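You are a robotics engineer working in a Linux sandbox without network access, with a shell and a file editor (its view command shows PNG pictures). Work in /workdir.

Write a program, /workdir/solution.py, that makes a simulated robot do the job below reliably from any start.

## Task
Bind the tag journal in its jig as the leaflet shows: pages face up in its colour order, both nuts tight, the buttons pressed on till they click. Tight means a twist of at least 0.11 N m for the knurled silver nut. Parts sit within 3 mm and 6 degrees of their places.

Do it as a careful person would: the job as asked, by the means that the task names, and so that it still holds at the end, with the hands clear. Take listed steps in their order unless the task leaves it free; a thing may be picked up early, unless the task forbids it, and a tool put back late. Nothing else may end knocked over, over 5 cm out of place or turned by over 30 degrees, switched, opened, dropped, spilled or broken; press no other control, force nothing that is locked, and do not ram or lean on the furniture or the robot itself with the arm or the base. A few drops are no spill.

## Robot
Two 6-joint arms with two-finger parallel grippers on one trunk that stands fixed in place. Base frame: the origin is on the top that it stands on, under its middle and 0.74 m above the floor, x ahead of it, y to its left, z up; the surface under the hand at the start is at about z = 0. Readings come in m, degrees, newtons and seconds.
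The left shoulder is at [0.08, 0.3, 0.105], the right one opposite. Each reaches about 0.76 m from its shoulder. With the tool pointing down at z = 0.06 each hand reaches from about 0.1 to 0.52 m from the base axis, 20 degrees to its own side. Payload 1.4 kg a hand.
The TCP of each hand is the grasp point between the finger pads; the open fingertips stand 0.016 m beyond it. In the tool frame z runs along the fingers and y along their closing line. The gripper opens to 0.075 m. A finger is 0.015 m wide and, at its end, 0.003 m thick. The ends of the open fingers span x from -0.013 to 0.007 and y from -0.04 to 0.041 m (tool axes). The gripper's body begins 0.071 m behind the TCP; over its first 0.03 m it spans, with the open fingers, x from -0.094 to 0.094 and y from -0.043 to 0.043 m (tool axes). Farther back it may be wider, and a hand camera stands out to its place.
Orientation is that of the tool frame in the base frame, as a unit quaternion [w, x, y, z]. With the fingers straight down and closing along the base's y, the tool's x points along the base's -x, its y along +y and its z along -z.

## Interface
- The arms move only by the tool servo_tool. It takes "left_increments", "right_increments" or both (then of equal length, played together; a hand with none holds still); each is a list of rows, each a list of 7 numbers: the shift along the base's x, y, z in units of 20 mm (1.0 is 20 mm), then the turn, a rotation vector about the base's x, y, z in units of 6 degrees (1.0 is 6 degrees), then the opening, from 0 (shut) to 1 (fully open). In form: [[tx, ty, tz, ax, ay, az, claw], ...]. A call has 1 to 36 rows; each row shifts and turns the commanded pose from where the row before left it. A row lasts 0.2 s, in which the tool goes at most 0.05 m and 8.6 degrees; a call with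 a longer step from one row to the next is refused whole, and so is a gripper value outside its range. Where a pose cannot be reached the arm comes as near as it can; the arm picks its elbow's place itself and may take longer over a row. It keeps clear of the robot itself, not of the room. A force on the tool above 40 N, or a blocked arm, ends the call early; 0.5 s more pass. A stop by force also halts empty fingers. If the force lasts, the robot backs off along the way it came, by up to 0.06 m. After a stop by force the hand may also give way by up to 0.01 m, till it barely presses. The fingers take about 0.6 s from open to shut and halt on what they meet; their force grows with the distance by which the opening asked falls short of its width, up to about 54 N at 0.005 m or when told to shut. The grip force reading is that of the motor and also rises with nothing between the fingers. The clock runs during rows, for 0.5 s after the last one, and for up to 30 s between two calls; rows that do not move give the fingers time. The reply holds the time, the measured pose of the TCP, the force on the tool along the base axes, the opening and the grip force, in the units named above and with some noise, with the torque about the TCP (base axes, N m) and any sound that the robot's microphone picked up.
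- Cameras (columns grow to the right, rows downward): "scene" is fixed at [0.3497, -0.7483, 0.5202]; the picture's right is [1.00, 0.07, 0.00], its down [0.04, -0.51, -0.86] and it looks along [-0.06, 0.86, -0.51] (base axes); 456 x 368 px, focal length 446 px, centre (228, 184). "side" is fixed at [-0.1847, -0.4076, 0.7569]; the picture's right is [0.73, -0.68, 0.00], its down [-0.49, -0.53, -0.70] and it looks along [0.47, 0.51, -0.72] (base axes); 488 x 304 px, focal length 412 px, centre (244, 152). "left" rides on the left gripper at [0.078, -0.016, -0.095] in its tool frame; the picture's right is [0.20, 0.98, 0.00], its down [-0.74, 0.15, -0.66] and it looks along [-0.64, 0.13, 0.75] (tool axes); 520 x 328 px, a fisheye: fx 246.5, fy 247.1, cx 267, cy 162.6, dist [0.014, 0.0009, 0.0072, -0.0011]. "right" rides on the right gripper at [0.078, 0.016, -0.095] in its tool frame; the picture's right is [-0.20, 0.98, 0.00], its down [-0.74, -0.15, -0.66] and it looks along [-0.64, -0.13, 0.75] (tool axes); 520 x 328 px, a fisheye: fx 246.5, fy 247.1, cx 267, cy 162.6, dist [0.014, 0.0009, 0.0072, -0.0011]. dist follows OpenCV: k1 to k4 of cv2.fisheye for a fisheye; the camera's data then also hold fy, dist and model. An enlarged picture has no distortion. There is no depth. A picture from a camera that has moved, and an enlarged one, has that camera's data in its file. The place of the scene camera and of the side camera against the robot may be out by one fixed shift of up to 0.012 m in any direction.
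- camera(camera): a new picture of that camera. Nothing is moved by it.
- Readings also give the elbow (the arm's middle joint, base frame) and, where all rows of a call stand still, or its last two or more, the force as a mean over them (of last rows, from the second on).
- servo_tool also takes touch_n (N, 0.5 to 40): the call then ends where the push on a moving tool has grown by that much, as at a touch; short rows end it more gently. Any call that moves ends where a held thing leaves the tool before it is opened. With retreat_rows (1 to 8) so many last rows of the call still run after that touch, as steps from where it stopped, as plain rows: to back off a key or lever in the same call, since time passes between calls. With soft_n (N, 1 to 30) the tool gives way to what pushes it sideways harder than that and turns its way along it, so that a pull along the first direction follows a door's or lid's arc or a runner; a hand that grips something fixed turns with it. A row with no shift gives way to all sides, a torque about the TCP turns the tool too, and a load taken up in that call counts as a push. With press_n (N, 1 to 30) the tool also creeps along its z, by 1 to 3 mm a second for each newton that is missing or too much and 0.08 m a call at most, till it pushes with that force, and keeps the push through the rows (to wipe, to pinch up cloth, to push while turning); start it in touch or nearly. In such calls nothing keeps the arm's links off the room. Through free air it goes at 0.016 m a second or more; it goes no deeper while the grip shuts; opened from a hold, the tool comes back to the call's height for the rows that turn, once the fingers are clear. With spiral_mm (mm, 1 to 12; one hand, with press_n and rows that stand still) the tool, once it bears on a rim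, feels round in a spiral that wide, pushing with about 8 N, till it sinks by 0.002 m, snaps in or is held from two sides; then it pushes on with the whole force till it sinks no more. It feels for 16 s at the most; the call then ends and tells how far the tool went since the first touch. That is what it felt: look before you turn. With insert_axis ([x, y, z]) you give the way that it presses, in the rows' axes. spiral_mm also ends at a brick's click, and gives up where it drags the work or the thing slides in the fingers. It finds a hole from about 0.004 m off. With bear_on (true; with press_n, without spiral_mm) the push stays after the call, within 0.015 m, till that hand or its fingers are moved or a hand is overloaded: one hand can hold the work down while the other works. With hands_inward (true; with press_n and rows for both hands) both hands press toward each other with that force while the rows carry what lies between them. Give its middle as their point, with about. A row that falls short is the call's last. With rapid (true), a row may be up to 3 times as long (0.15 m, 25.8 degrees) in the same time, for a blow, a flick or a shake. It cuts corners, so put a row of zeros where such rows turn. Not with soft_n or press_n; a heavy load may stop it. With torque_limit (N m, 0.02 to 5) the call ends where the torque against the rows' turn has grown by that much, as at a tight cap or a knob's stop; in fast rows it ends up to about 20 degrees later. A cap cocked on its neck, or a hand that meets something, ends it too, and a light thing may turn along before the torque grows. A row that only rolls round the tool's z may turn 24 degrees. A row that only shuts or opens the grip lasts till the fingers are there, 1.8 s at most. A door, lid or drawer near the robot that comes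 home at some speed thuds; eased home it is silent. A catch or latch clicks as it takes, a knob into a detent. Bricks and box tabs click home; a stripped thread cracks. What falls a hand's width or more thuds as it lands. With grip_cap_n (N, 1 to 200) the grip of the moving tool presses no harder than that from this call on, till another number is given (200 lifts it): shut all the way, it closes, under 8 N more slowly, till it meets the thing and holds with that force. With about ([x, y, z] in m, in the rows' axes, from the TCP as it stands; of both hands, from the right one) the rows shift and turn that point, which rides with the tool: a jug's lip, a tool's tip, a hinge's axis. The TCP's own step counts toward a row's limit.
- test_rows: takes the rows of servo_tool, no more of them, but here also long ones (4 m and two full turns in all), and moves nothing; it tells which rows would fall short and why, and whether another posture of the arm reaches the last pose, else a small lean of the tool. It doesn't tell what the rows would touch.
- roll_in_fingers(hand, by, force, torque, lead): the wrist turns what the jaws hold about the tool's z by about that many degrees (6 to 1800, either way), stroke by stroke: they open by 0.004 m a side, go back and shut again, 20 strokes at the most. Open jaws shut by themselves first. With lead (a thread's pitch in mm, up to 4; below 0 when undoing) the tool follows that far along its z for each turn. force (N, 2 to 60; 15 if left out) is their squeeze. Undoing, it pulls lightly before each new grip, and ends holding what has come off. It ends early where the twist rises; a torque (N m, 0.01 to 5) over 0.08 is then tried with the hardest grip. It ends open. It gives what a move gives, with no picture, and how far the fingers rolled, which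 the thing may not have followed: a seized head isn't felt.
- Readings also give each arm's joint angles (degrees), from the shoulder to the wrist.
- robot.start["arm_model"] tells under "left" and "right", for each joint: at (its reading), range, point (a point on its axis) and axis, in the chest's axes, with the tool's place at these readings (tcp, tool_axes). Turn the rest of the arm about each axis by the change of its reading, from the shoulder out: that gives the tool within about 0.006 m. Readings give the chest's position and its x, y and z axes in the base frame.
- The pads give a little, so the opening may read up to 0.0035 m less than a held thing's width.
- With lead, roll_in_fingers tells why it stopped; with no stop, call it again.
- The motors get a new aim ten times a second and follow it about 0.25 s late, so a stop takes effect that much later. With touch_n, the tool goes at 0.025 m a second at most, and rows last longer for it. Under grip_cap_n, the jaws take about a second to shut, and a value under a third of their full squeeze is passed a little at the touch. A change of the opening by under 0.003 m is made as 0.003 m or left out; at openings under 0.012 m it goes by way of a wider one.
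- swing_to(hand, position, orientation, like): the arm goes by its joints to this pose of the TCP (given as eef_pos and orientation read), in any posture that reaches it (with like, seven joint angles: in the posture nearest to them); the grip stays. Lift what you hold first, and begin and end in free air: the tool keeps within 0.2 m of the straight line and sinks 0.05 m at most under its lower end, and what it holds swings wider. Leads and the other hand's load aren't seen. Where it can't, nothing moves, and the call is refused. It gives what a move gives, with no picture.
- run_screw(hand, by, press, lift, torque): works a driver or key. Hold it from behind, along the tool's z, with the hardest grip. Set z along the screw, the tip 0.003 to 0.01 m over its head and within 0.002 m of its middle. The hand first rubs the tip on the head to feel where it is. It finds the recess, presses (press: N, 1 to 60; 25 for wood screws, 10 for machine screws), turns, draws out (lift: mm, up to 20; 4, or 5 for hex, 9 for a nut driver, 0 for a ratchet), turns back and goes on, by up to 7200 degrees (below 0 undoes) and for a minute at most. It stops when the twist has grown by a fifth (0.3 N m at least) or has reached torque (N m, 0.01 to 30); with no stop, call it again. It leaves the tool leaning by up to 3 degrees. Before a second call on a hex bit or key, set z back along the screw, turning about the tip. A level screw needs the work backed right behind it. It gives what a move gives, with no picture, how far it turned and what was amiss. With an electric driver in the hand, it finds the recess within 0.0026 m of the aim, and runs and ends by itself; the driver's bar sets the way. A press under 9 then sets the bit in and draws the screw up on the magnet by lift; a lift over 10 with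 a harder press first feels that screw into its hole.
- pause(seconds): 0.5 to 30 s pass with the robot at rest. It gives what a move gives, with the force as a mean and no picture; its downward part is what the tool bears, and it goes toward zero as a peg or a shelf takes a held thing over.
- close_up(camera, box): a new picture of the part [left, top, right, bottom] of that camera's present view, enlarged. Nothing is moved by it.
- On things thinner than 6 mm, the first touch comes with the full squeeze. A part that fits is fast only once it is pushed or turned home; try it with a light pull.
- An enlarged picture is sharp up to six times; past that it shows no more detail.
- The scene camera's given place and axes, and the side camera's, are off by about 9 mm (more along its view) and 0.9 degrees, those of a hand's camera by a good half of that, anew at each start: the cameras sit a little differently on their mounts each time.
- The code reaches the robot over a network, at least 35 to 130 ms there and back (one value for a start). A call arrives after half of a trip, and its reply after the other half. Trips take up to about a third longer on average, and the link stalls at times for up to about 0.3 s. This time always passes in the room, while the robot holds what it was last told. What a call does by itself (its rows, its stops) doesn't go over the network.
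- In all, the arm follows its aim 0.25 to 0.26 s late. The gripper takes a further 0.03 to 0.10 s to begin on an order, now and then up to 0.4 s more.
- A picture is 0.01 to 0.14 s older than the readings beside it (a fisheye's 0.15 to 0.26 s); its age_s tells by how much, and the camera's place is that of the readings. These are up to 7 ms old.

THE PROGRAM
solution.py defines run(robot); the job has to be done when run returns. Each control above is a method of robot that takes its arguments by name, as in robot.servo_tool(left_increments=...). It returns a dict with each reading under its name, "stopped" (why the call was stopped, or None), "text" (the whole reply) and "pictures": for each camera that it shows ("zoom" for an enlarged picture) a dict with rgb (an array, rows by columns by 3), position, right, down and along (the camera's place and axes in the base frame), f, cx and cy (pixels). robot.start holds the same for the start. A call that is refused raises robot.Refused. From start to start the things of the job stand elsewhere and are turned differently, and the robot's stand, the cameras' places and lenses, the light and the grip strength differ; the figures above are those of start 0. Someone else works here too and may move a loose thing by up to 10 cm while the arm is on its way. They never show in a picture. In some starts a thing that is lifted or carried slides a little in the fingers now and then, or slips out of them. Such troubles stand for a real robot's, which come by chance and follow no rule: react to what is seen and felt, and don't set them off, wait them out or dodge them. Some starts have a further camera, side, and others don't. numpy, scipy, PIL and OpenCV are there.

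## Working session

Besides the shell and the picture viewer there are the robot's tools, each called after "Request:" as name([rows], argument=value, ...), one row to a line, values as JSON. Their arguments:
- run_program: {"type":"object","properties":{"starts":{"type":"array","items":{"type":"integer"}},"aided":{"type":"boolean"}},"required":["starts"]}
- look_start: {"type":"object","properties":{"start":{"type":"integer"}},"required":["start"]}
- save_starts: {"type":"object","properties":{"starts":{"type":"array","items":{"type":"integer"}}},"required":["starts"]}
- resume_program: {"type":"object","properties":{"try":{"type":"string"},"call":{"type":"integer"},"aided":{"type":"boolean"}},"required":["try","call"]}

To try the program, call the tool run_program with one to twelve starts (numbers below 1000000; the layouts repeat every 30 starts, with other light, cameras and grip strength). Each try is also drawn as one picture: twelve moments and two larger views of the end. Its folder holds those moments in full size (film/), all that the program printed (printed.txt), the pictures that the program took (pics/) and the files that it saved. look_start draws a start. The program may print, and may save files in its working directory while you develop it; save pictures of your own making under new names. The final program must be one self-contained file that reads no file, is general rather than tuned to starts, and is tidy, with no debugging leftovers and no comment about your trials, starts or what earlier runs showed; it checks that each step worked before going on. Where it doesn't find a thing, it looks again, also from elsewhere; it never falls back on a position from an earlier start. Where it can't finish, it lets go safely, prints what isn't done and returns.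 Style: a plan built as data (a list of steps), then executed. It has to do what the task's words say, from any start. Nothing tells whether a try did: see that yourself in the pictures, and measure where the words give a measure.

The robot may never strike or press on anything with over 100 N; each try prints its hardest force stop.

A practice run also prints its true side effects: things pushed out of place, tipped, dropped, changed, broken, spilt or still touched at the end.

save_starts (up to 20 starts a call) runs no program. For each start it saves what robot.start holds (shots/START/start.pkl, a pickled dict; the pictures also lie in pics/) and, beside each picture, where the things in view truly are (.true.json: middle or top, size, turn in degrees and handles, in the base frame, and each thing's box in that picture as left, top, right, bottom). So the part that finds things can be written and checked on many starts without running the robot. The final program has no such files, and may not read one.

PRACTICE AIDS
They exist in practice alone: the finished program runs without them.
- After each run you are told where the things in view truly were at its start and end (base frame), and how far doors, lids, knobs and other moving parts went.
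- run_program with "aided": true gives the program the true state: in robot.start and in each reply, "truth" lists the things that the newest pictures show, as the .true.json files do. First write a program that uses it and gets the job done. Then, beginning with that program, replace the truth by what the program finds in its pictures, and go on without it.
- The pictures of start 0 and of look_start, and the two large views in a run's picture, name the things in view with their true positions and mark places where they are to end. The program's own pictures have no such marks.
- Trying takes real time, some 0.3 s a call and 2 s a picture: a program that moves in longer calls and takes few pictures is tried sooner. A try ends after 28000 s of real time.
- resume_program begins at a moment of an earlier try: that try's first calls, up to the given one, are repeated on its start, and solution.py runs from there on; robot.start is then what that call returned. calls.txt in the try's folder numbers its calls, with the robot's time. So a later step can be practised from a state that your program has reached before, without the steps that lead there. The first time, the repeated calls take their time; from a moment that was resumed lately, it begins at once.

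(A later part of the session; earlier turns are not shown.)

```bash
cd /workdir && cat src/g_reach.py
```

```text
# ---------------------------------------------------------------- choosing arm and grasp

# start: the tool's pose on the thing where it lies; rest: where it goes for a while if not to its seat
Route = namedtuple("Route", "cost arm start opening rest", defaults=[None] * 4)
NO_ROUTE = Route(np.inf)
DETOUR_COST, MISHAP_COST = 45, 20
GRASP_DEPTHS = {PAGE: 3, SPACER: 2.5, COVER: 1.5, BAR: 0}      # mm below the plate; the top ones leave less room
HEADINGS = np.arange(0, 360, 15) * DEG
LEANS = np.array(sorted(range(-48, 49, 8), key=abs)) * DEG


def symmetries(kind):
    """The moves that leave a part looking as it did."""
    count = kind.shape.symmetry or 24
    turns = [flat_pose(0, 0, 0, 2 * np.pi * k / count) for k in range(count)]
    return turns + [T @ swung(kind.shape.middle, EY * np.pi) for T in turns if kind is NUT]


def grasps(thing, T, fitting):
    """(cost, the tool's pose in the thing's frame) for the ways to hold a thing at T squarely.

    For fitting, a plate is best held at its holes; elsewhere it tips in the fingers as it meets the posts.
    """
    found = []
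    for lean in np.arange(-50, 51, 5) * DEG if thing.round else np.arange(-20, 36, 5) * DEG:
        if thing.round:
            pad = thing.shape.middle + EZ * min(abs(lean) / (30 * DEG), 1) * 2 * MM
            found.append((0, pose(pad, hand_down(np.arctan2(T[2, 1], T[2, 0]), lean)) @ pose(-PAD)))
            continue
        on_stand = abs(T[2, 3] - STAND_TOP) < 2 * MM
        below = (GRASP_DEPTHS[thing.kind] + 3 * abs(lean) if on_stand else 1 + abs(lean)) * MM
        for heading, offset in itertools.product((0, np.pi), (0,) if thing.small else (0, 12, 25, 50)):
            rotation = hand_down(heading, lean)
            x, z = -offset * MM - rotation[0] @ PAD, -below - (FINGERTIPS @ rotation[2]).min()
            found.append((offset * (8 if fitting else 0.5) + 5 * (heading == 0), pose((x, 0, z), rotation)))
    return found


def slant(T):
    """The angle, in degrees, between the tool and straight down."""
    return np.arccos(np.clip(-T[2, 2], -1, 1)) / DEG


def tilt(kind, axis):
    """The angle, in degrees, by which a part with that axis is from lying right."""
    return np.arccos(np.clip(abs(axis[2]) if kind in REVERSIBLE else axis[2], -1, 1)) / DEG


def tilt_cost(kind, axis):
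    """Of letting a small part go like that: it falls flat, or comes to stand on its rim, or lies face down."""
    return np.interp(tilt(kind, axis), (0, 35, 50, 75, 90, 105, 125), (0, 70, 220, 190, 160, 190, 400))


def skew(thing, closing):
    """The angle, in degrees, by which fingers that close along that line are from lying flat on a small part."""
    shares = np.abs(closing @ thing.pose[:3, :3])
    return np.arccos(min(1, max(shares.max(), np.hypot(*shares[:2]) * thing.round))) / DEG


@lru_cache
def hand_points(*openings):
    """Points on the hand with each of the openings (mm), and the room that is wanted round each point."""
    shapes = [fingers_shape(opening * MM) for opening in openings]
    points = np.vstack([shape.samples[::2, :3] for shape in shapes] + [shape.corners for shape in shapes]
                       + [np.array(block((50, 100), (-45, 0, 45), [-71])) * MM])
    return points, 3 * MM + 0.25 * (16 * MM - points[:, 2])


def clearance(points, solids):
    return np.min([shape.distance(apply(inverse(T), points)) for shape, T in solids], axis=0)


class Planner:
    """Weighs the ways to pick a thing up and set it down, by reach, lean and room for the hand."""

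    def __init__(self, bench):
        self.bench, self.mishaps = bench, []

    def _obstacles(self, subject):
        jig = self.bench.jig
        return ([(LEAFLET, jig.pose), (POSTS, jig.pose)] + self.bench.stands
                + [(thing.shape, thing.pose) for thing in self.bench.things if thing is not subject])

    def _solids(self, subject):
        return self._obstacles(subject) + [(TABLE, np.eye(4)), (BOARD, self.bench.jig.pose)]

    def _cost(self, arm, T, thing, width, spare, lift):
        """Of having the hand round the thing at T, and that much higher. Infinite where it cannot be."""
        steepest, least_slack = (50, 2.5) if thing.holder else (42, 6)
        if slant(T) > steepest or (slack := min(arm.slack(T), arm.slack(raised(T, lift))) / DEG) < least_slack:
            return np.inf
        points, room = hand_points(round(width / MM), round((width + spare) / MM))
        crowding = (1 - clearance(apply(raised(T, 4 * MM), points), self._solids(thing)) / room).clip(0).max()
        strain = 0.5 * max(0, 25 - slack) + max(0, 10 - slack)
        return slant(T) + strain + 80 * crowding ** 2 if crowding < 1.1 else np.inf

    # -------- setting down

    def placing(self, arm, thing, grasp, seat, lift):
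        """The cost and the thing's pose for the easiest way to bring it to the seat with that grasp."""
        best = np.inf, None
        for symmetry in symmetries(thing.kind):
            cost = self._cost(arm, seat @ symmetry @ grasp, thing, thing.kind.width, 10 * MM, lift)
            if cost < best[0]:
                best = cost, seat @ symmetry
        return best

    def letting_go(self, arm, rest):
        """The pose at which the arm best lets its load go on a rest, or None. A small part may lie anyhow."""
        thing, best = arm.held, (np.inf, None)
        grasp = inverse(thing.local)
        if not thing.small:
            return self.placing(arm, thing, grasp, rest, 30 * MM)[1]
        for lean, heading in itertools.product(LEANS, HEADINGS):
            T = pose(rest[:3, 3], hand_down(heading, lean) @ thing.local[:3, :3]) @ pose(-thing.shape.middle)
            T = raised(T, rest[2, 3] - arm.lowest(T @ grasp))
            cost = tilt_cost(thing.kind, T[:3, 2]) + 20 * abs(T[:3, 1] @ rest[:3, 0]) * (not thing.round)
            if cost + abs(lean) / DEG < best[0]:
                cost += self._cost(arm, T @ grasp, thing, arm.span, 10 * MM, 30 * MM)
                best = min(best, (cost, T), key=lambda entry: entry[0])
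        return best[1]

    def way_down(self, arm):
        """How far the hand can go straight down till its load or its fingers meet something."""
        thing = arm.held
        points = np.vstack([thing.corners, apply(thing.pose, thing.kind.face), apply(arm.tool, FINGERTIPS)])
        return next(depth for depth in itertools.count(0, MM)
                    if clearance(points - depth * EZ, self._solids(thing)).min() < MM)

    def _free_places(self, thing):
        """Poses in which the thing lies clear of all else, wholly on the board or off it; the best first."""
        jig, solids, found = self.bench.jig, self._obstacles(thing), []
        spots, yaws = ([0], [0]) if thing.small else ([-15, -54, -92], [0, 20, -20])
        for x, y, yaw in itertools.product(np.arange(0.13, 0.44, 0.02), np.arange(-0.24, 0.25, 0.03), yaws):
            T = pose((x, y, 0), turn(EZ * yaw * DEG) @ jig.pose[:3, :3])
            middles = apply(T, np.outer(spots, EX) * MM)
            around = np.array([(*point, 0) for middle in middles for point in ring(*middle[:2], 30 * MM, 12)])
            on_board = clearance(around, [(BOARD, jig.pose)]) < 0
            if on_board.all() == on_board.any() and self.bench.arms[0].body.distance(middles).min() > 80 * MM:
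                level = BOARD_TOP if on_board.all() else TABLE_TOP
                room = min(clearance(middles + EZ * (level + 2 * MM), solids).min() - thing.kind.width / 2, 32 * MM)
                found += [(np.hypot(x - 0.25, y) - 10 * room, raised(T, level))] * bool(room > 10 * MM)
        return [T for _, T in sorted(found, key=lambda entry: entry[0])]

    def rests(self, thing):
        """Poses at which the thing can be set down for a while, the best for both arms first."""
        if thing.small:
            return self._free_places(thing)[:6]
        others = [other for other in self.bench.things if other is not thing]
        vacant = [T for shape, T in self.bench.stands if shape.symmetry == 1
                  and all(other.gap(apply(T, thing.kind.face)).min() > 15 * MM for other in others)]
        return sorted(vacant, key=lambda T: np.linalg.norm(T[:2, 3])) + self._free_places(thing)[:30]

    # -------- picking up

    def _bettered(self, best, known, arm, thing, starts, width):
        """The best route so far, or a better one that begins with the tool at one of the starts."""
        for (narrow, spare), start in itertools.product(((0, 18 * MM), (8, 8 * MM)), starts):
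            if known + narrow + slant(start) < best.cost - 0.5:
                cost = known + narrow + self._cost(arm, start, thing, width, spare, 30 * MM)
                cost += sum(price for mishap, price in self.mishaps if within(start, mishap, 15 * MM, 14 * DEG))
                best = min(best, Route(cost, arm, start, width + spare), key=lambda route: route.cost)
        return best

    def _route(self, thing, T, seat, lift, fitting=True):
        """The easiest way for one arm to bring the thing from the pose T to the seat."""
        best = NO_ROUTE
        for extra, grasp in sorted(grasps(thing, T, fitting), key=lambda entry: entry[0] + 2 * slant(entry[1])):
            starts = [T @ symmetry @ grasp for symmetry in symmetries(thing.kind)]
            for arm in self.bench.arms:
                if extra + min(map(slant, starts)) + 1.5 * slant(grasp) < best.cost:
                    known = extra + 1.5 * self.placing(arm, thing, grasp, seat, lift)[0]
                    best = self._bettered(best, known, arm, thing, starts, thing.kind.width)
        return best

    def _rough_route(self, thing):
        """The easiest way to take a small part anyhow, so that it can be laid down as flat as may be."""
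        best, (x, y, _) = NO_ROUTE, thing.pose[:3, 2 if thing.round else 1]
        for lean, heading in itertools.product(LEANS, HEADINGS + np.arctan2(y, x)):
            start = pose(thing.middle, hand_down(heading, lean)) @ pose(-PAD)
            width, axis = np.ptp(thing.corners @ start[:3, 1]), thing.pose[:3, 2] @ start[:3, :3]
            known = 1.5 * skew(thing, start[:3, 1])
            known += min(abs(last) / DEG + tilt_cost(thing.kind, hand_down(0, last) @ axis) for last in LEANS)
            for arm in self.bench.arms if 8 * MM < width < 60 * MM else []:
                best = self._bettered(best, known, arm, thing, [start], width)
        return best

    def _easiest(self, thing, seat, lift):
        direct = self._route(thing, thing.pose, seat, lift)
        rests = self.rests(thing) if direct.cost > DETOUR_COST else []
        rested = tilt(thing.kind, thing.pose[:3, 2]) < 20 and any(within(T, thing.pose, 20 * MM, np.inf) for T in rests)
        if not rests or rested and direct.cost < 3 * DETOUR_COST:
            return direct
        rough = thing.small and self._rough_route(thing)
        for rest in rests:
            first = rough or self._route(thing, thing.pose, rest, 30 * MM, fitting=False)
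            if DETOUR_COST + first.cost < direct.cost:
                if DETOUR_COST + first.cost + self._route(thing, rest, seat, lift).cost < direct.cost:
                    return first._replace(rest=rest)
        return direct

    def way(self, thing, seat, lift):
        """The route that the thing takes next, with the other arm out of its way."""
        for _ in range(30):
            route = self._easiest(thing, seat, lift)
            if not route.arm:
                break
            self.bench.make_way_for(route.arm)
            if route.arm.clears_body(route.start):
                return route
            self.mishaps.append((route.start, np.inf))
        self.bench.doubt(lambda other: thing.gap(other.corners).min() < 15 * MM)
        raise Trouble(f"no arm can bring the {thing.name} from where it lies")
```

```bash
cd /workdir && cat src/h_job.py | head -520
```

```text
# ---------------------------------------------------------------- the job

PLATE_GRIP = 25                 # N
FLEX = 0.22 * MM                # by which the tool reads too low for each newton that it presses with
FIRMEST_PRESS = 34              # N, on a button
SNUG, TIGHT = 0.11, 0.17        # N m, on a nut
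POST_SIDES = {"first": POST_Y * MM, "second": -POST_Y * MM}
AIMS = np.array([(0, 0, 0), (0, 0, 0), (1, 0, 0), (-1, 0, 0), (0, 1, 0), (0, -1, 0),
                 (1, 1, 0), (-1, -1, 0), (1, -1, 0), (-1, 1, 0)]) * 1.2 * MM
YAWS = np.array([0, 0, 0] + [0, 0.8, -0.8, 0.4, -0.4, 1.5, -1.5] * 4) * DEG


class Binder:
    """Carries out the steps of the plan. Each step raises Trouble unless it is seen or felt to have worked."""

    def __init__(self, robot):
        self.bench = Bench(robot)
        self.scout, self.planner = Scout(self.bench), Planner(self.bench)
        self.posts, self.stud = Thing("posts", POSTS), Thing("stud", STUD)
        self.pile, self.nuts = 0.0, {}

    # -------- fetching

    def _take(self, thing, route):
        """Picks the thing up. False if, from close by, it is not what or where the route was made for."""
        bench, arm, planned, name = self.bench, route.arm, thing.pose, thing.name

        def goal(height):
            if thing.round:
                return shifted(route.start, thing.middle - apply(planned, thing.shape.middle) + EZ * height)
            return raised(thing.pose @ inverse(planned) @ route.start, height)

        def still_there():
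            if not bench.check(arm, thing):
                bench.forget(thing)
                return False
            tilted = thing.pose[:3, 2] @ planned[:3, 2] < np.cos(8 * DEG)
            return thing.name == name and within(goal(0), route.start, 6 * MM, 8 * DEG) and not tilted

        arm.travel(goal(55 * MM))
        arm.open(route.opening)
        bench.look(arm)
        if not still_there():
            return False
        arm.glide(goal(np.ptp(thing.corners[:, 2]) + 8 * MM))
        if not still_there():
            return False
        arm.glide(goal(2 * MM), speed=2 * CREEP)
        if not still_there():
            return False
        arm.glide(goal(0), speed=CREEP)
        before = arm.tool
        if not within(before, goal(0), 6 * MM, 6 * DEG):
            raise Trouble(f"the hand did not get to the {thing.name}")
        arm.grip(HARDEST_GRIP if thing.round else PLATE_GRIP)
        exact = route.rest is None or not thing.small
        if arm.span < 5 * MM or exact and not arm.grips(thing):
            raise Trouble(f"the fingers did not close on the {thing.name}")
        bench.hand_over(thing, arm)
        dragged = np.abs((inverse(before) @ arm.tool)[:3, 3])
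        bench.unsettle(thing, spread(np.array([0.5, 1.5, 0.4]) * MM + dragged, 0.7 * DEG))
        arm.glide(raised(arm.tool, 28 * MM))
        if not bench.check(arm, thing) and exact:
            raise Trouble(f"the {thing.name} does not sit in the fingers as it should")
        return True

    def _release(self, arm):
        self.bench.hand_over(arm.held, None)
        arm.open(arm.span + 11 * MM)
        arm.glide(raised(arm.tool, 25 * MM))

    def _put_down(self, arm, rests):
        thing = arm.held
        T = next((T for rest in rests if (T := self.planner.letting_go(arm, rest)) is not None), None)
        if T is None:
            raise Trouble(f"there is nowhere to put the {thing.name} down")
        goal = T @ inverse(thing.local)
        floor = arm.lowest(goal) + 0.5 * MM
        arm.travel(raised(goal, 20 * MM))
        self.bench.check(arm, thing)
        arm.glide(raised(goal, floor + 5 * MM - arm.lowest(goal)))
        arm.glide(raised(goal, floor - arm.lowest(goal)), speed=CREEP)
        self._release(arm)
        if tilt(thing.kind, thing.pose[:3, 2]) < 55:
            thing.local = nudged(thing.local, np.r_[0, 0, 0, righting(thing.pose[:3, 2])])
        if thing.pose[2, 2] < 0 and thing.kind in REVERSIBLE:
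            thing.local = thing.local @ swung(thing.shape.middle, EY * np.pi)
        self.bench.unsettle(thing, MOVED[1])
        if not self.bench.check(arm, thing):
            self.bench.forget(thing)

    def _fetch(self, name, seat, lift):
        """Returns an arm that holds a part of that name and can bring it to the seat from that much higher."""
        for _ in range(8):
            thing = self.scout.find(name)
            route = self.planner.way(thing, seat, lift)
            try:
                if not self._take(thing, route):
                    continue
            except Trouble:
                self.planner.mishaps.append((route.start, MISHAP_COST))
                raise
            if route.rest is None:
                return route.arm
            self._put_down(route.arm, [route.rest] + self.planner.rests(thing))
        raise Trouble(f"the {name} could not be taken")

    # -------- setting a part on posts or on a stud

    def _sight(self, arm, pins, thing):
        """Measures the jig, the pins and the thing that goes on them in one picture."""
        bench, jig = self.bench, self.bench.jig
        if pins is self.posts:
            scene = apply(jig.pose, np.array(block((-20, 23), (-42, 42), (0, POST_HEIGHT))) * MM)
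        else:
            scene = apply(pins.pose, np.array(block((-20, 20), (-28, 28), [0])) * MM)
        near_end = thing.corners[thing.shape.corners[:, 0] > -20 * MM]
        picture = bench.zoom(arm, np.vstack([scene, near_end, apply(thing.pose, -8 * MM * EX)]))
        if thing.fitted:
            bench.observe(arm, picture, thing, [spread(np.array([0.15, 0.15, 0.3]) * MM, 0.2 * DEG)])
        elif not bench.observe(arm, picture, thing, MOVED) and not bench.check(arm, thing):
            raise Trouble(f"the {thing.name} has shifted in the fingers")
        if pins is self.posts:
            bench.observe(arm, picture, jig, share=0.05)
        else:
            bench.observe(arm, picture, bench.named("red cover")[0])
        bench.observe(arm, picture, pins, share=0.12 if pins is self.posts else 0.6)

    def _sinks(self, arm, goal):
        """Lowers the part past the pins' tips, where it is at the goal, and tells whether it went on.

        A button goes on only by a short way before its catch holds it up.
        """
        idle, least = arm.thrust, (1.3 if arm.held.name in STUD_X else 3.5) * MM
        for _ in range(7):
            arm.push(goal, 2.5 * MM)
            force = arm.thrust - idle
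            depth = goal[2, 3] - arm.tool[2, 3] - FLEX * max(force, 0)
            if depth > 3.5 * MM or force > 9:
                break
        return depth > least and np.linalg.norm(between(goal, arm.tool)[:2]) < 4 * MM

    def _slip_on(self, arm, pins, seat, tips):
        """Starts the held part on the pins. Seat and the tips' height are in the pins' frame.

        Returns the part's pose on its seat, turned as suits the arm.
        """
        thing, rise = arm.held, tips - seat[2, 3]
        T = self.planner.placing(arm, thing, inverse(thing.local), pins.pose @ seat, rise + 10 * MM)[1]
        if T is None:
            raise Trouble(f"the {thing.name} sits awkwardly in the fingers")
        seat, clicks = inverse(pins.pose) @ T, arm.clicks

        def goal(height, shift=0.0):
            return shifted(pins.pose @ raised(seat, rise + height) @ inverse(thing.local), shift)

        if thing.round:
            aside = -unit(goal(0)[:3, 0] * (1, 1, 0)) * thing.kind.width * 0.7
        else:
            aside = -pins.pose[:3, 0] * (30 if goal(0)[:3, 0] @ pins.pose[:3, 0] > 0 else 50) * MM
        arm.travel(goal(14 * MM, aside))
        for aim in AIMS:
            self._sight(arm, pins, thing)
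            for height in (9, 5, 3):
                arm.glide(goal(height * MM, aim), speed=SLOW if height == 9 else CREEP)
                self._sight(arm, pins, thing)
            if self._sinks(arm, goal(0, aim)) or arm.clicks > clicks:
                return seat
            arm.glide(goal(10 * MM, aim), goal(12 * MM, aside))
            self.bench.unsettle(pins, spread(np.array([0.4, 0.4, 0]) * MM, np.array([0, 0, 0.4]) * DEG))
        raise Trouble(f"the {thing.name} does not go on")

    def _lower(self, arm, seat):
        """Takes a plate down the posts to just above its seat.

        Where it catches on the step at the foot of their thread, it is lifted a little and tried again.
        """
        def goal(height, yaw=0.0, shift=0.0):
            return shifted(seat @ flat_pose(0, 0, height - self.pile, yaw) @ inverse(arm.held.local), shift)

        for yaw, next_yaw, aim in zip(YAWS, YAWS[1:], np.vstack([0.6 * AIMS, 1.1 * AIMS, 0.8 * AIMS])):
            arm.follow([goal((THREAD_FOOT - 5.5) * MM, yaw, aim)], 2 * SLOW)
            if arm.tool[2, 3] < goal(max((THREAD_FOOT - 2) * MM, self.pile + 2 * MM))[2, 3]:
                break
            arm.glide(goal((THREAD_FOOT + 5) * MM, next_yaw))
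        else:
            raise Trouble(f"the {arm.held.name} sticks on the posts")
        arm.follow([arm.above(goal(self.pile + 1.5 * MM, yaw), seat[2, 3] + MM)], 4 * CREEP)

    def _expect_posts(self):
        play = spread(np.array([0.5, 0.5, 0.1]) * MM, np.array([0.1, 0.1, 0.5]) * DEG)
        self.bench.attach(self.posts, self.bench.jig, np.eye(4), play)

    def _confirm(self, arm, thing, pins, seat):
        """Makes sure that a part that has been let go lies on its seat."""
        least, angle = 0.72 if thing.small else 0.55, (12 if thing.round else 4) * DEG
        for again in (False, True):
            if again:
                arm.glide(raised(arm.tool, 25 * MM))
            self.bench.attach(thing, pins, seat, spread(0.8 * MM, 1 * DEG))
            if self.bench.check(arm, thing, least) and within(pins.pose @ seat, thing.pose, 3.5 * MM, angle):
                return
        self.bench.forget(thing)
        raise Trouble(f"the {thing.name} is not seen in its place")

    # -------- the steps

    def survey(self):
        self.scout.survey()

    def thread(self, name):
        self._expect_posts()
        seat, tips = pose(EZ * self.pile), POST_HEIGHT * MM
        thing = self.scout.find(name)
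        if not any(within(self.posts.pose @ seat @ T, thing.pose, 4.5 * MM, 4 * DEG) for T in symmetries(thing.kind)):
            arm = self._fetch(name, raised(self.posts.pose @ seat, 3 * MM), tips - self.pile + 10 * MM)
            thing = arm.held
            seat = raised(self._slip_on(arm, self.posts, raised(seat, 3 * MM), tips), -3 * MM)
            self._lower(arm, self.posts.pose @ seat)
            self._release(arm)
            self._confirm(arm, thing, self.posts, seat)
        self.bench.attach(thing, self.posts, seat, MOVED[0])
        self.pile += thing.kind.height

    def set_nut(self, side):
        self._expect_posts()
        seat = pose((0, POST_SIDES[side], (POST_HEIGHT - 6) * MM))
        arm = self._fetch("nut", self.posts.pose @ seat, 20 * MM)
        nut = arm.held
        self._slip_on(arm, self.posts, seat, POST_HEIGHT * MM)
        self._release(arm)
        self._confirm(arm, nut, self.posts, seat)
        self.nuts[side] = nut

    def _stroke(self, place):
        """The arm that can roll farthest round a place, and the tool's poses, from there, for a clockwise stroke."""
        strokes = []
        for arm, lean in itertools.product(self.bench.arms, (0, 4, 8, 12)):
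            poses = [pose(rotation=hand_down(arm.easy_heading(place) + angle * DEG, lean * DEG)) @ pose(-12 * MM * EZ)
                     for angle in range(104, -105, -8)]
            cost = lean / 4 + np.linalg.norm(place - arm.chain.points[0])
            for reachable, run in itertools.groupby(poses, lambda T: arm.slack(shifted(T, place)) > 7 * DEG):
                if reachable:
                    strokes.append((arm, list(run), cost))
        if not strokes:
            raise Trouble("no arm can turn the nut")
        return max(strokes, key=lambda stroke: len(stroke[1]) - stroke[2])[:2]

    def tighten(self, side, twist):
        """Turns a nut, stroke by stroke, till it has twice been felt to take that twist."""
        nut, opening, felt = self.nuts[side], NUT.width + 13 * MM, 0
        self._expect_posts()
        height = np.clip(nut.middle[2] - NUT.height / 2 - self.posts.pose[2, 3], self.pile - 2 * MM, self.pile + 3 * MM)
        self.bench.attach(nut, self.posts, pose((0, POST_SIDES[side], height)), spread(np.array([0.2, 0.2, 1]) * MM, DEG))
        arm, stroke = self._stroke(nut.middle)

        def goals(lift=0.0):
            level = self.posts.pose[2, 3] + self.pile
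            level += np.clip(nut.middle[2] + 2.5 * MM - level, 6.5 * MM, 10.5 * MM)
            return [shifted(T, (*nut.middle[:2], level + lift)) for T in stroke]

        self.bench.make_way_for(arm)
        arm.travel(goals(22 * MM)[0])
        arm.open(opening)
        self._sight(arm, self.posts, nut)
        arm.glide(goals(3 * MM)[0], speed=3 * CREEP)
        for _ in range(600 // len(stroke)):
            self._sight(arm, self.posts, nut)
            arm.glide(goals()[0], speed=CREEP)
            arm.grip(HARDEST_GRIP)
            if not arm.grips(nut):
                raise Trouble("the fingers did not close on the nut")
            as_gripped = pose(EX * (inverse(goals()[0]) @ arm.tool)[0, 3])
            for reading in arm.wind([T @ as_gripped for T in goals(-MM)], SNUG):
                felt += reading > twist
                if felt == 2:
                    break
            arm.open(opening)
            if felt == 2:
                arm.glide(raised(arm.tool, 25 * MM))
                return
            self._sight(arm, self.posts, nut)
            way_back = goals(4 * MM)[arm.progress(stroke)::-1]
            arm.glide(way_back[0], *way_back)
        raise Trouble("the nut does not get tight")

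    def press_on(self, name):
        bench, cover = self.bench, self.bench.named("red cover")[0]
        bench.unsettle(cover, spread(0.7 * MM, np.array([0.5, 0.5, 1.5]) * DEG))
        bench.attach(self.stud, cover, pose((STUD_X[name] * MM, 0, COVER.height)), spread(np.array([0.5, 0.5, 0.1]) * MM, 0))
        arm = self._fetch(name, self.stud.pose, 20 * MM)
        button, clicks = arm.held, arm.clicks
        seat = self._slip_on(arm, self.stud, np.eye(4), STUD_HEIGHT * MM)
        home = self.stud.pose @ seat @ inverse(button.local)
        for _ in range(16):
            if arm.clicks > clicks or arm.thrust > FIRMEST_PRESS:
                break
            arm.push(home, 2 * MM)
        arm.follow([home], 3 * CREEP)
        if arm.clicks == clicks:
            raise Trouble(f"the {name} did not click")
        self._release(arm)
        bench.attach(button, self.stud, seat, MOVED[0])

    # -------- when something goes wrong

    def free_hands(self):
        """Puts down what a hand holds, notes what it has lost, and lifts both hands clear."""
        for arm in self.bench.arms:
            if arm.held and not arm.lost_hold:
                with suppress(Trouble):
                    self._put_down(arm, self.planner.rests(arm.held))
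            if arm.lost_hold:
                self.bench.forget(arm.held)
            if arm.held:
                arm.glide(raised(arm.tool, -self.planner.way_down(arm)))
                self._release(arm)
            elif arm.claw == 0:
                arm.open(arm.reading("opening") + 10 * MM)
            arm.travel(arm.above(arm.tool, CLEAR_HEIGHT))

    def withdraw(self):
        self.free_hands()
        for arm in self.bench.arms:
            self.bench.park(arm)
            arm.open()

    def achieves(self, step):
        for attempt in range(7):
            try:
                if attempt:
                    self.free_hands()
                step.action(self, *step.arguments)
                return True
            except Trouble as trouble:
                print(f"{step.title}: {trouble}")
        return False


Step = namedtuple("Step", "title action arguments", defaults=[()])
PAGE_ORDER = ["black", "pink", "cream", "teal", "yellow", "purple"]
LAYERS = [name for colour in PAGE_ORDER for name in (f"{colour} page", "spacer")] + ["red cover", "brass bar"]
PLAN = ([Step("find the parts", Binder.survey)]
        + [Step(f"thread the {name} on the posts", Binder.thread, [name]) for name in LAYERS]
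        + [Step("set on the first nut", Binder.set_nut, ["first"]),
           Step("run the first nut down", Binder.tighten, ["first", SNUG]),
           Step("set on the second nut", Binder.set_nut, ["second"]),
           Step("tighten the second nut", Binder.tighten, ["second", TIGHT]),
           Step("tighten the first nut", Binder.tighten, ["first", TIGHT]),
           Step("make sure of the second nut", Binder.tighten, ["second", TIGHT])]
        + [Step(f"press on the {name}", Binder.press_on, [name]) for name in STUD_X])
LAST_STEP = Step("take the hands away", Binder.withdraw)


def run(robot):
    binder = Binder(robot)
    undone = list(itertools.dropwhile(binder.achieves, PLAN))
    if not binder.achieves(LAST_STEP):
        undone.append(LAST_STEP)
    print("Not done: " + "; ".join(step.title for step in undone) if undone else "The journal is bound.")
```

```bash
cd /workdir && cat src/a_core.py src/b_shapes.py
```

```text
import itertools
from collections import Counter, namedtuple
from contextlib import suppress
from functools import cached_property, lru_cache

import cv2
import numpy as np
from scipy import fft, ndimage
from scipy.linalg import block_diag
from scipy.spatial import ConvexHull
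from scipy.spatial.transform import Rotation

MM = 0.001
DEG = np.pi / 180
EX, EY, EZ = np.eye(3)


class Trouble(Exception):
    """A step did not work out."""


# ---------------------------------------------------------------- poses (4 x 4 matrices)

def unit(v):
    return v / np.linalg.norm(v, axis=-1, keepdims=True)


def turn(vector):
    return cv2.Rodrigues(np.asarray(vector, float))[0]


def turn_vector(rotation):
    return Rotation.from_matrix(rotation).as_rotvec()


def pose(position=(0, 0, 0), rotation=np.eye(3)):
    T = np.eye(4)
    T[:3, :3], T[:3, 3] = rotation, position
    return T


def flat_pose(x, y, z, yaw):
    return pose((x, y, z), turn(EZ * yaw))


def inverse(T):
    return pose(-T[:3, :3].T @ T[:3, 3], T[:3, :3].T)


def apply(T, points):
    return np.asarray(points) @ T[:3, :3].T + T[:3, 3]


def shifted(T, shift):
    return pose(T[:3, 3] + shift, T[:3, :3])


def raised(T, height):
    return shifted(T, EZ * height)


def swung(point, vector):
    """The move that turns by a rotation vector about a point."""
    rotation = turn(vector)
    return pose(point - rotation @ point, rotation)


def nudged(T, step):
    """T, shifted by step[:3] and turned about its own origin by step[3:] (outer axes)."""
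    return pose(T[:3, 3] + step[:3], turn(step[3:]) @ T[:3, :3])


def between(A, B):
    """The step with which nudged() takes A to B."""
    return np.r_[B[:3, 3] - A[:3, 3], turn_vector(B[:3, :3] @ A[:3, :3].T)]


def within(A, B, shift, angle):
    step = between(A, B)
    return np.linalg.norm(step[:3]) < shift and np.linalg.norm(step[3:]) < angle


def righting(axis):
    """The least turn, as a vector, that makes the axis vertical."""
    across = np.cross(axis * np.sign(axis[2]), EZ)
    return across / np.sinc(np.arcsin(min(np.linalg.norm(across), 1)) / np.pi)


def hand_down(heading, lean=0.0):
    """Tool axes with the fingers down, the camera's side towards heading, the wrist leant that way."""
    return turn(EZ * heading) @ turn(EY * lean) @ np.diag([1.0, -1.0, -1.0])


# ---------------------------------------------------------------- pictures

class Picture:
    """One picture with its lens. Points are given in the camera's own frame."""

    def __init__(self, data):
        self.rgb = np.asarray(data["rgb"])
        self.size = np.array(self.rgb.shape[1::-1])
        self.focal = np.array([data["f"], data.get("fy", data["f"])], float)
        self.centre = np.array([data["cx"], data["cy"]], float) - 0.5
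        self.dist = np.asarray(data["dist"], float) if data.get("model") == "fisheye" else None
        axes = np.column_stack([data["right"], data["down"], data["along"]])
        self.read = pose(data["position"], Rotation.from_matrix(axes).as_matrix())

    @cached_property
    def toned(self):
        return toned(self.rgb)

    @cached_property
    def field(self):
        return edge_field(self.toned)

    def _bent(self, angle):
        return angle * np.polyval(np.r_[self.dist[::-1], 1.0], angle ** 2)

    def project(self, points):
        xy, z = points[..., :2], points[..., 2:]
        if self.dist is None:
            return xy / np.maximum(z, 1e-4) * self.focal + self.centre
        radius = np.maximum(np.linalg.norm(xy, axis=-1, keepdims=True), 1e-9)
        return xy / radius * self._bent(np.minimum(np.arctan2(radius, z), 1.9)) * self.focal + self.centre

    def rays(self, pixels):
        xy = (np.asarray(pixels, float) - self.centre) / self.focal
        if self.dist is None:
            return unit(np.concatenate([xy, np.ones_like(xy[..., :1])], -1))
        bent = np.maximum(np.linalg.norm(xy, axis=-1, keepdims=True), 1e-9)
        table = np.linspace(0, 1.9, 400)
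        angle = np.interp(bent, self._bent(table), table)
        return np.concatenate([xy / bent * np.sin(angle), np.cos(angle)], -1)

    def shows(self, pixels, margin=2):
        inside = np.all((pixels >= margin) & (pixels <= self.size - 1 - margin), axis=-1)
        if self.dist is not None:
            inside &= np.linalg.norm((pixels - self.centre) / self.focal, axis=-1) < 1.05
        return inside


# ---------------------------------------------------------------- one arm's links

class Chain:
    """Forward and inverse kinematics, from the robot's own arm model."""

    def __init__(self, model, chest):
        self.used = [i for i, axis in enumerate(model["axis"]) if np.any(axis)]
        self.at = np.array(model["at"])[self.used] * DEG
        self.limits = np.array(model["range"])[self.used] * DEG
        self.points = np.array(model["point"])[self.used] + chest
        self.axes = unit(np.array(model["axis"], float)[self.used])
        axes = Rotation.from_matrix(np.array(model["tool_axes"]).T).as_matrix()
        self.tool = pose(np.array(model["tcp"]) + chest, axes)
        self.limits[2, 0] = self.joints_for(shifted(self.tool, EX))[2] + 8 * DEG

    def forward(self, joints):
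        """The tool's pose, its step (as in nudged) for each joint's turn, and the joints' loads."""
        T, axes, points = np.eye(4), np.zeros((6, 3)), np.zeros((6, 3))
        for i, (angle, axis, point) in enumerate(zip(joints - self.at, self.axes, self.points)):
            axes[i], points[i] = T[:3, :3] @ axis, apply(T, point)
            T = T @ swung(point, axis * angle)
        T = T @ self.tool
        weights = ((2, points[2], 12), (3, points[3], 9), (6, (points[5] + T[:3, 3]) / 2, 9))
        loads = sum((np.cross(place - points, -EZ * newtons) * axes).sum(1) * (np.arange(6) < link)
                    for link, place, newtons in weights)
        return T, np.hstack([np.cross(axes, T[:3, 3] - points), axes]).T, loads

    def joints_for(self, T):
        """Joint angles, elbow up, that bring the tool to T; beyond its length the arm is straight."""
        base, shoulder, elbow, wrist, knuckle, spindle = self.points
        hub = spindle + self.axes[5] * ((knuckle - spindle) @ self.axes[5])
        move = T @ inverse(self.tool)
        side = self.axes[1]
        ahead = np.cross(side, EZ)

        def angle(axis, a, b):
            return np.arctan2(axis @ np.cross(a, b), a @ b - (a @ axis) * (b @ axis))

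        q0 = angle(self.axes[0], ahead, apply(move, hub) - base)
        back = turn(-self.axes[0] * q0)
        goal, rotation = base + back @ (apply(move, hub) - base), back @ move[:3, :3]
        spin = rotation @ self.axes[5]
        pitch = angle(side, self.axes[5], spin)
        pitched = turn(side * pitch)
        q4 = angle(self.axes[4], self.axes[5], pitched.T @ spin)
        q5 = angle(self.axes[5], side, turn(-self.axes[4] * q4) @ pitched.T @ rotation @ side)
        span = goal - pitched @ (hub - wrist) - shoulder
        upper, fore = elbow - shoulder, wrist - elbow
        a, b = np.linalg.norm(upper), np.linalg.norm(fore)
        cosine = (span @ span - a * a - b * b) / (2 * a * b)
        q2 = np.arccos(np.clip(cosine, -1, 1)) - angle(side, upper, fore)
        q1 = angle(side, upper + turn(side * q2) @ fore, span)
        return self.at + np.array([q0, q1, q2, pitch - q1 - q2, q4, q5])

    def unrolled(self, T, margin):
        """T, turned about the last joint till that is at least the margin from its ends."""
        roll, (low, high) = self.joints_for(T)[5], self.limits[5]
        excess = roll - np.clip(roll, low + margin, high - margin)
        return T @ pose(rotation=turn(-excess * self.axes[5] @ self.tool[:3, :3]))

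    def slack(self, T):
        """How far the joint nearest to its end is from it at the pose T (below 0: out of reach)."""
        joints = self.joints_for(T)
        return min((joints - self.limits[:, 0]).min(), (self.limits[:, 1] - joints).min())


# ---------------------------------------------------------------- shapes of the kit's parts

def box_outline(back, front, half_width):
    return [(front, -half_width), (front, half_width), (back, half_width), (back, -half_width)]


def block(xs, ys, zs):
    return list(itertools.product(xs, ys, zs))


def ring(x, y, radius, count=24):
    angles = np.arange(count) * 2 * np.pi / count
    return np.c_[x + radius * np.cos(angles), y + radius * np.sin(angles)]


def line_edges(a, b, drop=0.0, sure=True, spacing=2.5):
    """Edge samples from a to b (mm). A row: point, direction, height of the wall below, surely seen."""
    a, b = np.array(a, float), np.array(b, float)
    length = np.linalg.norm(b - a)
    end = min(1.5 / length, 0.25)
    parts = np.linspace(end, 1 - end, max(3, int(length / spacing)))
    return np.array([[*(a + (b - a) * t) * MM, *unit(b - a), drop * MM, sure] for t in parts])


def ring_edges(x, y, z, radius, drop=0.0, sure=True, sense=1):
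    return np.array([[u * MM, v * MM, z * MM, sense * (y - v) / radius, sense * (u - x) / radius, 0, drop * MM, sure]
                     for u, v in ring(x, y, radius, int(10 + 3 * radius))])


class Shape:
    """Convex solids and the edges that they show. Built in mm, used in m.

    Symmetry is the number of turns about z that look alike (0: round). A shape with a decal, given as
    points on it, is known by that, or by its outline where glare leaves the decal too little contrast.
    """

    def __init__(self, symmetry, decal=None, least_contrast=0):
        self.symmetry, self.decal, self.least_contrast = symmetry, decal, least_contrast
        self.samples = np.zeros((0, 8))
        self.corners = np.zeros((0, 3))
        self.hulls, self.rods = [], []

    def edged(self, samples):
        self.samples = np.vstack([self.samples, samples])
        return self

    def solid(self, corners):
        corners = np.array(corners, float) * MM
        self.corners = np.vstack([self.corners, corners])
        self.hulls.append(np.unique(ConvexHull(corners).equations.round(7), axis=0))
        return self

    def slab(self, outline, low, high, foot=True):
        for a, b in zip(outline, outline[1:] + outline[:1]):
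            self.edged(line_edges((*a, high), (*b, high), high - low))
            if foot:
                self.edged(line_edges((*a, low), (*b, low), low - high, sure=False, spacing=5))
        return self.solid([(x, y, z) for x, y in outline for z in (low, high)])

    def rod(self, x, y, radius, low, high, sure=True):
        self.rods.append((x, y, radius, low, high, sure))
        return self.solid([(u, v, z) for u, v in ring(x, y, radius, 16) for z in (low, high)])

    def pierced(self, thickness):
        for y in (-POST_Y, POST_Y):
            self.edged(ring_edges(0, y, thickness, HOLE_RADIUS, thickness, sense=-1))
        return self

    @property
    def middle(self):
        return (self.corners.min(0) + self.corners.max(0)) / 2

    def sidelong(self, eye):
        """Whether this is a round shape that shows the eye little but its side, and so its whole outline."""
        width, _, height = np.ptp(self.corners, axis=0)
        return self.symmetry == 0 and abs(unit(eye)[2]) < min(0.45, 0.65 * height / width)

    def edges(self, eye, glaring):
        """The samples that can be seen from the eye, with the outlines of round solids."""
        samples = [self.samples]
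        for x, y, radius, low, high, sure in self.rods:
            aside = unit(np.cross(EZ, eye / MM - (x, y, 0)) + 1e-9)[:2] * radius
            samples.append(line_edges((*((x, y) + aside), low), (*((x, y) + aside), high), 0, sure, 1.5))
            samples.append(line_edges((*((x, y) - aside), high), (*((x, y) - aside), low), 0, sure, 1.5))
        samples = np.vstack(samples)
        if self.sidelong(eye):
            samples[:, 7] = np.where(np.abs(samples[:, 5]) > 0.5, 2, 0.5)
        elif self.decal is not None and eye[2] < 0:
            samples[:, 7] = 1
        elif glaring:
            samples[:, 7] = 1 - samples[:, 7]
        return samples[~self.hides(samples[:, :3], eye, -0.15 * MM)]

    def hides(self, points, eye, margin):
        """Which points have one of the solids, grown by the margin, between them and the eye."""
        hidden = np.zeros(len(points), bool)
        for planes in self.hulls:
            outside = points @ planes[:, :3].T + planes[:, 3] - margin
            rate = (eye - points) @ planes[:, :3].T + 1e-12
            crossing = -outside / rate
            enters = np.where(rate < 0, crossing, 0).max(1)
            hidden |= np.maximum(enters, 0) < np.where(rate > 0, crossing, 1).min(1).clip(max=1)
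        return hidden

    def distance(self, points):
        """How far the points lie outside the solids, at the least."""
        return np.min([(points @ planes[:, :3].T + planes[:, 3]).max(-1) for planes in self.hulls], axis=0)


# Flat parts have their origin under the middle between the holes, with x away from the tag's tip.
POST_Y, POST_RADIUS, THREAD_FOOT, POST_HEIGHT, HOLE_RADIUS = 18, 2.5, 40, 50, 2.9
STUD_X, STUD_HEIGHT = {"teal button": -56, "cream button": -92.8}, 6
STRIP = box_outline(-8, 8, 28)


def tag_outline(margin=0.0):
    half = [(9 + margin, 28 + margin), (-104 - 0.4 * margin, 28 + margin), (-116 - margin, 16 + 0.4 * margin)]
    return half + [(x, -y) for x, y in half[::-1]]


def tag_shape(thickness):
    return Shape(1).slab(tag_outline(), 0, thickness).pierced(thickness)


def frame_shape():
    """The jig's frame, with its origin on the back cover that lies in it."""
    return Shape(1).slab(box_outline(-130, 23, 42), -3, 0)


def with_posts(shape):
    for y in (-POST_Y, POST_Y):
        shape.rod(0, y, POST_RADIUS, 1, POST_HEIGHT - 2).edged(ring_edges(0, y, POST_HEIGHT, 1.3))
    return shape


def stud_shape():
    shape = Shape(0).rod(0, 0, 2, 0, 4.8, sure=False).edged(ring_edges(0, 0, 0, 2, sure=False))
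    return shape.edged(ring_edges(0, 0, 4.8, 2)).edged(ring_edges(0, 0, STUD_HEIGHT, 1))


def nut_shape():
    shape = Shape(0).rod(0, 0, 7.95, 0.5, 10.5, sure=False)
    for face, rim in ((0, 0.5), (11, 10.5)):
        shape.edged(ring_edges(0, 0, face, 7.45)).edged(ring_edges(0, 0, rim, 7.95, sure=False))
        shape.edged(ring_edges(0, 0, face, 2.78, sense=-1))
    return shape.solid([(x, y, z) for x, y in ring(0, 0, 7.45, 16) for z in (0, 11)])


def button_shape(radius, least_contrast):
    face, decal = radius - 1, radius - 1.2
    shape = Shape(0, np.vstack([band(share * decal, 10) for share in (0.1, 0.35, 0.6)]), least_contrast)
    shape.rod(0, 0, radius, 0.5, 8.9, sure=False).edged(ring_edges(0, 0, 10, 0.24 * decal))
    for z, size in ((0.5, radius), (8.9, radius), (10, face)):
        shape.edged(ring_edges(0, 0, z, size, sure=False))
    for x, y in ring(0, 0, 0.6 * decal, 12):
        shape.edged(ring_edges(x, y, 10, 0.14 * decal)[::2])
    shape.edged(ring_edges(0, 0, 0, radius - 0.5)).edged(ring_edges(0, 0, 0, 2.4, sense=-1))
    return shape.solid([(x, y, z) for x, y in ring(0, 0, face, 16) for z in (0, 10)])


def fingers_shape(opening):
    """Both fingers in the tool frame; the samples are their outline as the hand's camera sees it."""
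    shape = Shape(1)
    for sense in (-1, 1):
        def at(x, out, z):
            return x, sense * (opening / MM / 2 + out), z
        knee = [at(7, 0.5, -11.4), at(7, 7.7, -11.4), at(-28.9, 0.9, -11.4), at(-28.9, 3, -11.4)]
        shape.solid(knee + [at(x, out, 16) for x in (7, -4.8) for out in (0, 2.8)])
        shape.solid(knee + [at(7, 6, -75), at(7, 35, -75), at(-85, 2.9, -75), at(-85, 20, -75)])
        outline = [at(7.2, 19.1, -39.3), knee[1], at(7, 2.8, 16), at(7, 0.1, 16), at(-4.8, 0, 16), at(-37.8, 1.2, -21.5)]
        for a, b in zip(outline[::sense], outline[::sense][1:]):
            shape.edged(line_edges(a, b, spacing=2))
    return shape.solid(block((-94, 12), (-60, 60), (-71, -140)))


def body_shape(sense):
    """The robot's pole and its arms' feet, with the room that the arm on that side has to leave them."""
    pole = Shape(1).rod(0, 0, 52, 0, 42).rod(0, 0, 35, 0, 400)
    return pole.rod(60, 300 * sense, 66, 0, 190).rod(60, -300 * sense, 82, 0, 190)


def hand_balls(sense):
    """Middle (tool frame) and radius of the balls that stand for the hand's bulk."""
    return np.array([(0, 0, 0, 14), (0, -30, -50, 21), (0, 30, -50, 21), (88, -15 * sense, -129, 10),
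                     (-44, 0, -92, 51), (-44, 0, -130, 51), (-44, 0, -175, 51)]) * MM


def patch(xs, ys, z):
    return np.array([(x, y, z) for x in np.linspace(*xs, 9) for y in np.linspace(*ys, 9)]) * MM


def band(radius, z):
    return np.array([(x, y, z) for x, y in ring(0, 0, radius)]) * MM


class Kind:
    """A part's form. Its face is a set of points at which it shows its own colour."""

    def __init__(self, shape, height, width, face):
        self.shape, self.height, self.width, self.face = shape, height, width, face

    @property
    def family(self):
        return next(family for family in FAMILIES if self in family)


PAGE = Kind(tag_shape(2.5).slab(box_outline(-103.5, -65.5, 21), 2.5, 5, foot=False), 2.5 * MM, 56 * MM,
            patch((-60, -8), (-24, 24), 2.5))
COVER = Kind(tag_shape(4), 4 * MM, 56 * MM, patch((-100, -8), (-24, 24), 4))
SPACER = Kind(Shape(2).slab(STRIP, 0, 3).pierced(3), 3 * MM, 56 * MM, patch((-5, 5), (-12, 12), 3))
BAR = Kind(Shape(2).slab(STRIP, 0, 4).pierced(4), 4 * MM, 56 * MM, patch((-5, 5), (-12, 12), 4))
NUT = Kind(nut_shape(), 11 * MM, 16 * MM, band(6.3, 11))
SMALL_BUTTON = Kind(button_shape(9, 135), 10 * MM, 18 * MM, band(7, 10))
LARGE_BUTTON = Kind(button_shape(15, 48), 10 * MM, 30 * MM, band(12.3, 10))
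JIG = Kind(with_posts(frame_shape()).slab(tag_outline(0.3), -0.1, 0, foot=False), 0.0, 84 * MM,
           patch((-100, -8), (-24, 24), 0))
REVERSIBLE = (SPACER, BAR, NUT)
FAMILIES = ([JIG], [PAGE], [COVER], [SPACER, BAR], [NUT, SMALL_BUTTON, LARGE_BUTTON])      # kinds that look alike
FRAME, POSTS, STUD = frame_shape(), with_posts(Shape(1)), stud_shape()

# What the hands keep clear of: the kit's board and leaflet in the jig's frame, a flat part's stands
# in that part's frame, the table in the base frame.
TABLE_TOP, BOARD_TOP, JIG_TOP, STAND_TOP = 0.0, 9 * MM, 13 * MM, 17 * MM
BOARD = Shape(1).solid(block((-449, 341), (-165, 165), (-40, -4)))
LEAFLET = Shape(1).solid(block((-290, 240), (-180, -385), [-13]) + block((-290, 240), [-385], [268]))
TAG_STANDS = Shape(1).solid(block((-25, -17), (-18, 18), (-30, 0))).solid(block((-94, -86), (-18, 18), (-30, 0)))
STRIP_STAND = Shape(2).solid(block((-4, 4), (-13, 13), (-30, 0)))
TABLE = Shape(1).solid(block((-999, 999), (-999, 999), (-300, 0)))

# looks: ranges of hue (degrees), saturation and brightness, any of which is taken for the part's colour
Part = namedtuple("Part", "kind count looks")
ANY_HUE, ANY = (0, 360), (0, 1)
PARTS = {
    "jig": Part(JIG, 1, [(ANY_HUE, (0, 0.5), (0, 0.55))]),
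    "black page": Part(PAGE, 1, [(ANY_HUE, (0, 0.45), (0, 0.4)), (ANY_HUE, (0, 0.6), (0, 0.12))]),
    "pink page": Part(PAGE, 1, [((290, 344), (0.2, 1), (0.4, 1)), ((275, 344), (0.12, 0.35), (0.8, 1))]),
    "cream page": Part(PAGE, 1, [((10, 53), (0, 0.36), (0.5, 1)), ((0, 250), (0, 0.2), (0.5, 1))]),
    "teal page": Part(PAGE, 1, [((160, 205), (0.5, 1), (0.12, 1))]),
    "yellow page": Part(PAGE, 1, [((40, 75), (0.45, 1), (0.3, 1)), ((55, 70), (0.28, 1), (0.8, 1))]),
    "purple page": Part(PAGE, 1, [((245, 288), (0.45, 1), (0.12, 1))]),
    "red cover": Part(COVER, 1, [((346, 375), (0.5, 1), (0.25, 1))]),
    "spacer": Part(SPACER, 6, [((15, 44), (0.24, 0.65), (0.25, 1)), ((42, 53), (0.2, 0.38), (0.7, 1)),
                               ((50, 62), (0.1, 0.3), (0.97, 1))]),
    "brass bar": Part(BAR, 1, [((33, 50), (0.67, 0.92), (0.2, 1)), ((47, 68), (0.41, 0.8), (0.6, 1))]),
    "nut": Part(NUT, 2, [(ANY_HUE, (0, 0.4), (0.15, 1))]),
    "teal button": Part(SMALL_BUTTON, 1, [((150, 215), ANY, (0.2, 1)), ((165, 200), (0.55, 1), ANY),
                                          (ANY_HUE, (0, 0.15), (0.6, 1))]),
    "cream button": Part(LARGE_BUTTON, 1, [(ANY_HUE, (0, 0.4), (0.5, 1))]),
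}
DULL = ("black page", "cream page", "spacer")      # what other parts can pass for in glare or shade


def looks_like(name, rgb):
    if rgb is None:
        return False
    hue, saturation, brightness = cv2.cvtColor(np.float32([[rgb]]) / 255, cv2.COLOR_RGB2HSV)[0, 0]
    return any((hue - h[0]) % 360 <= h[1] - h[0] and s[0] <= saturation <= s[1] and v[0] <= brightness <= v[1]
               for h, s, v in PARTS[name].looks)
```

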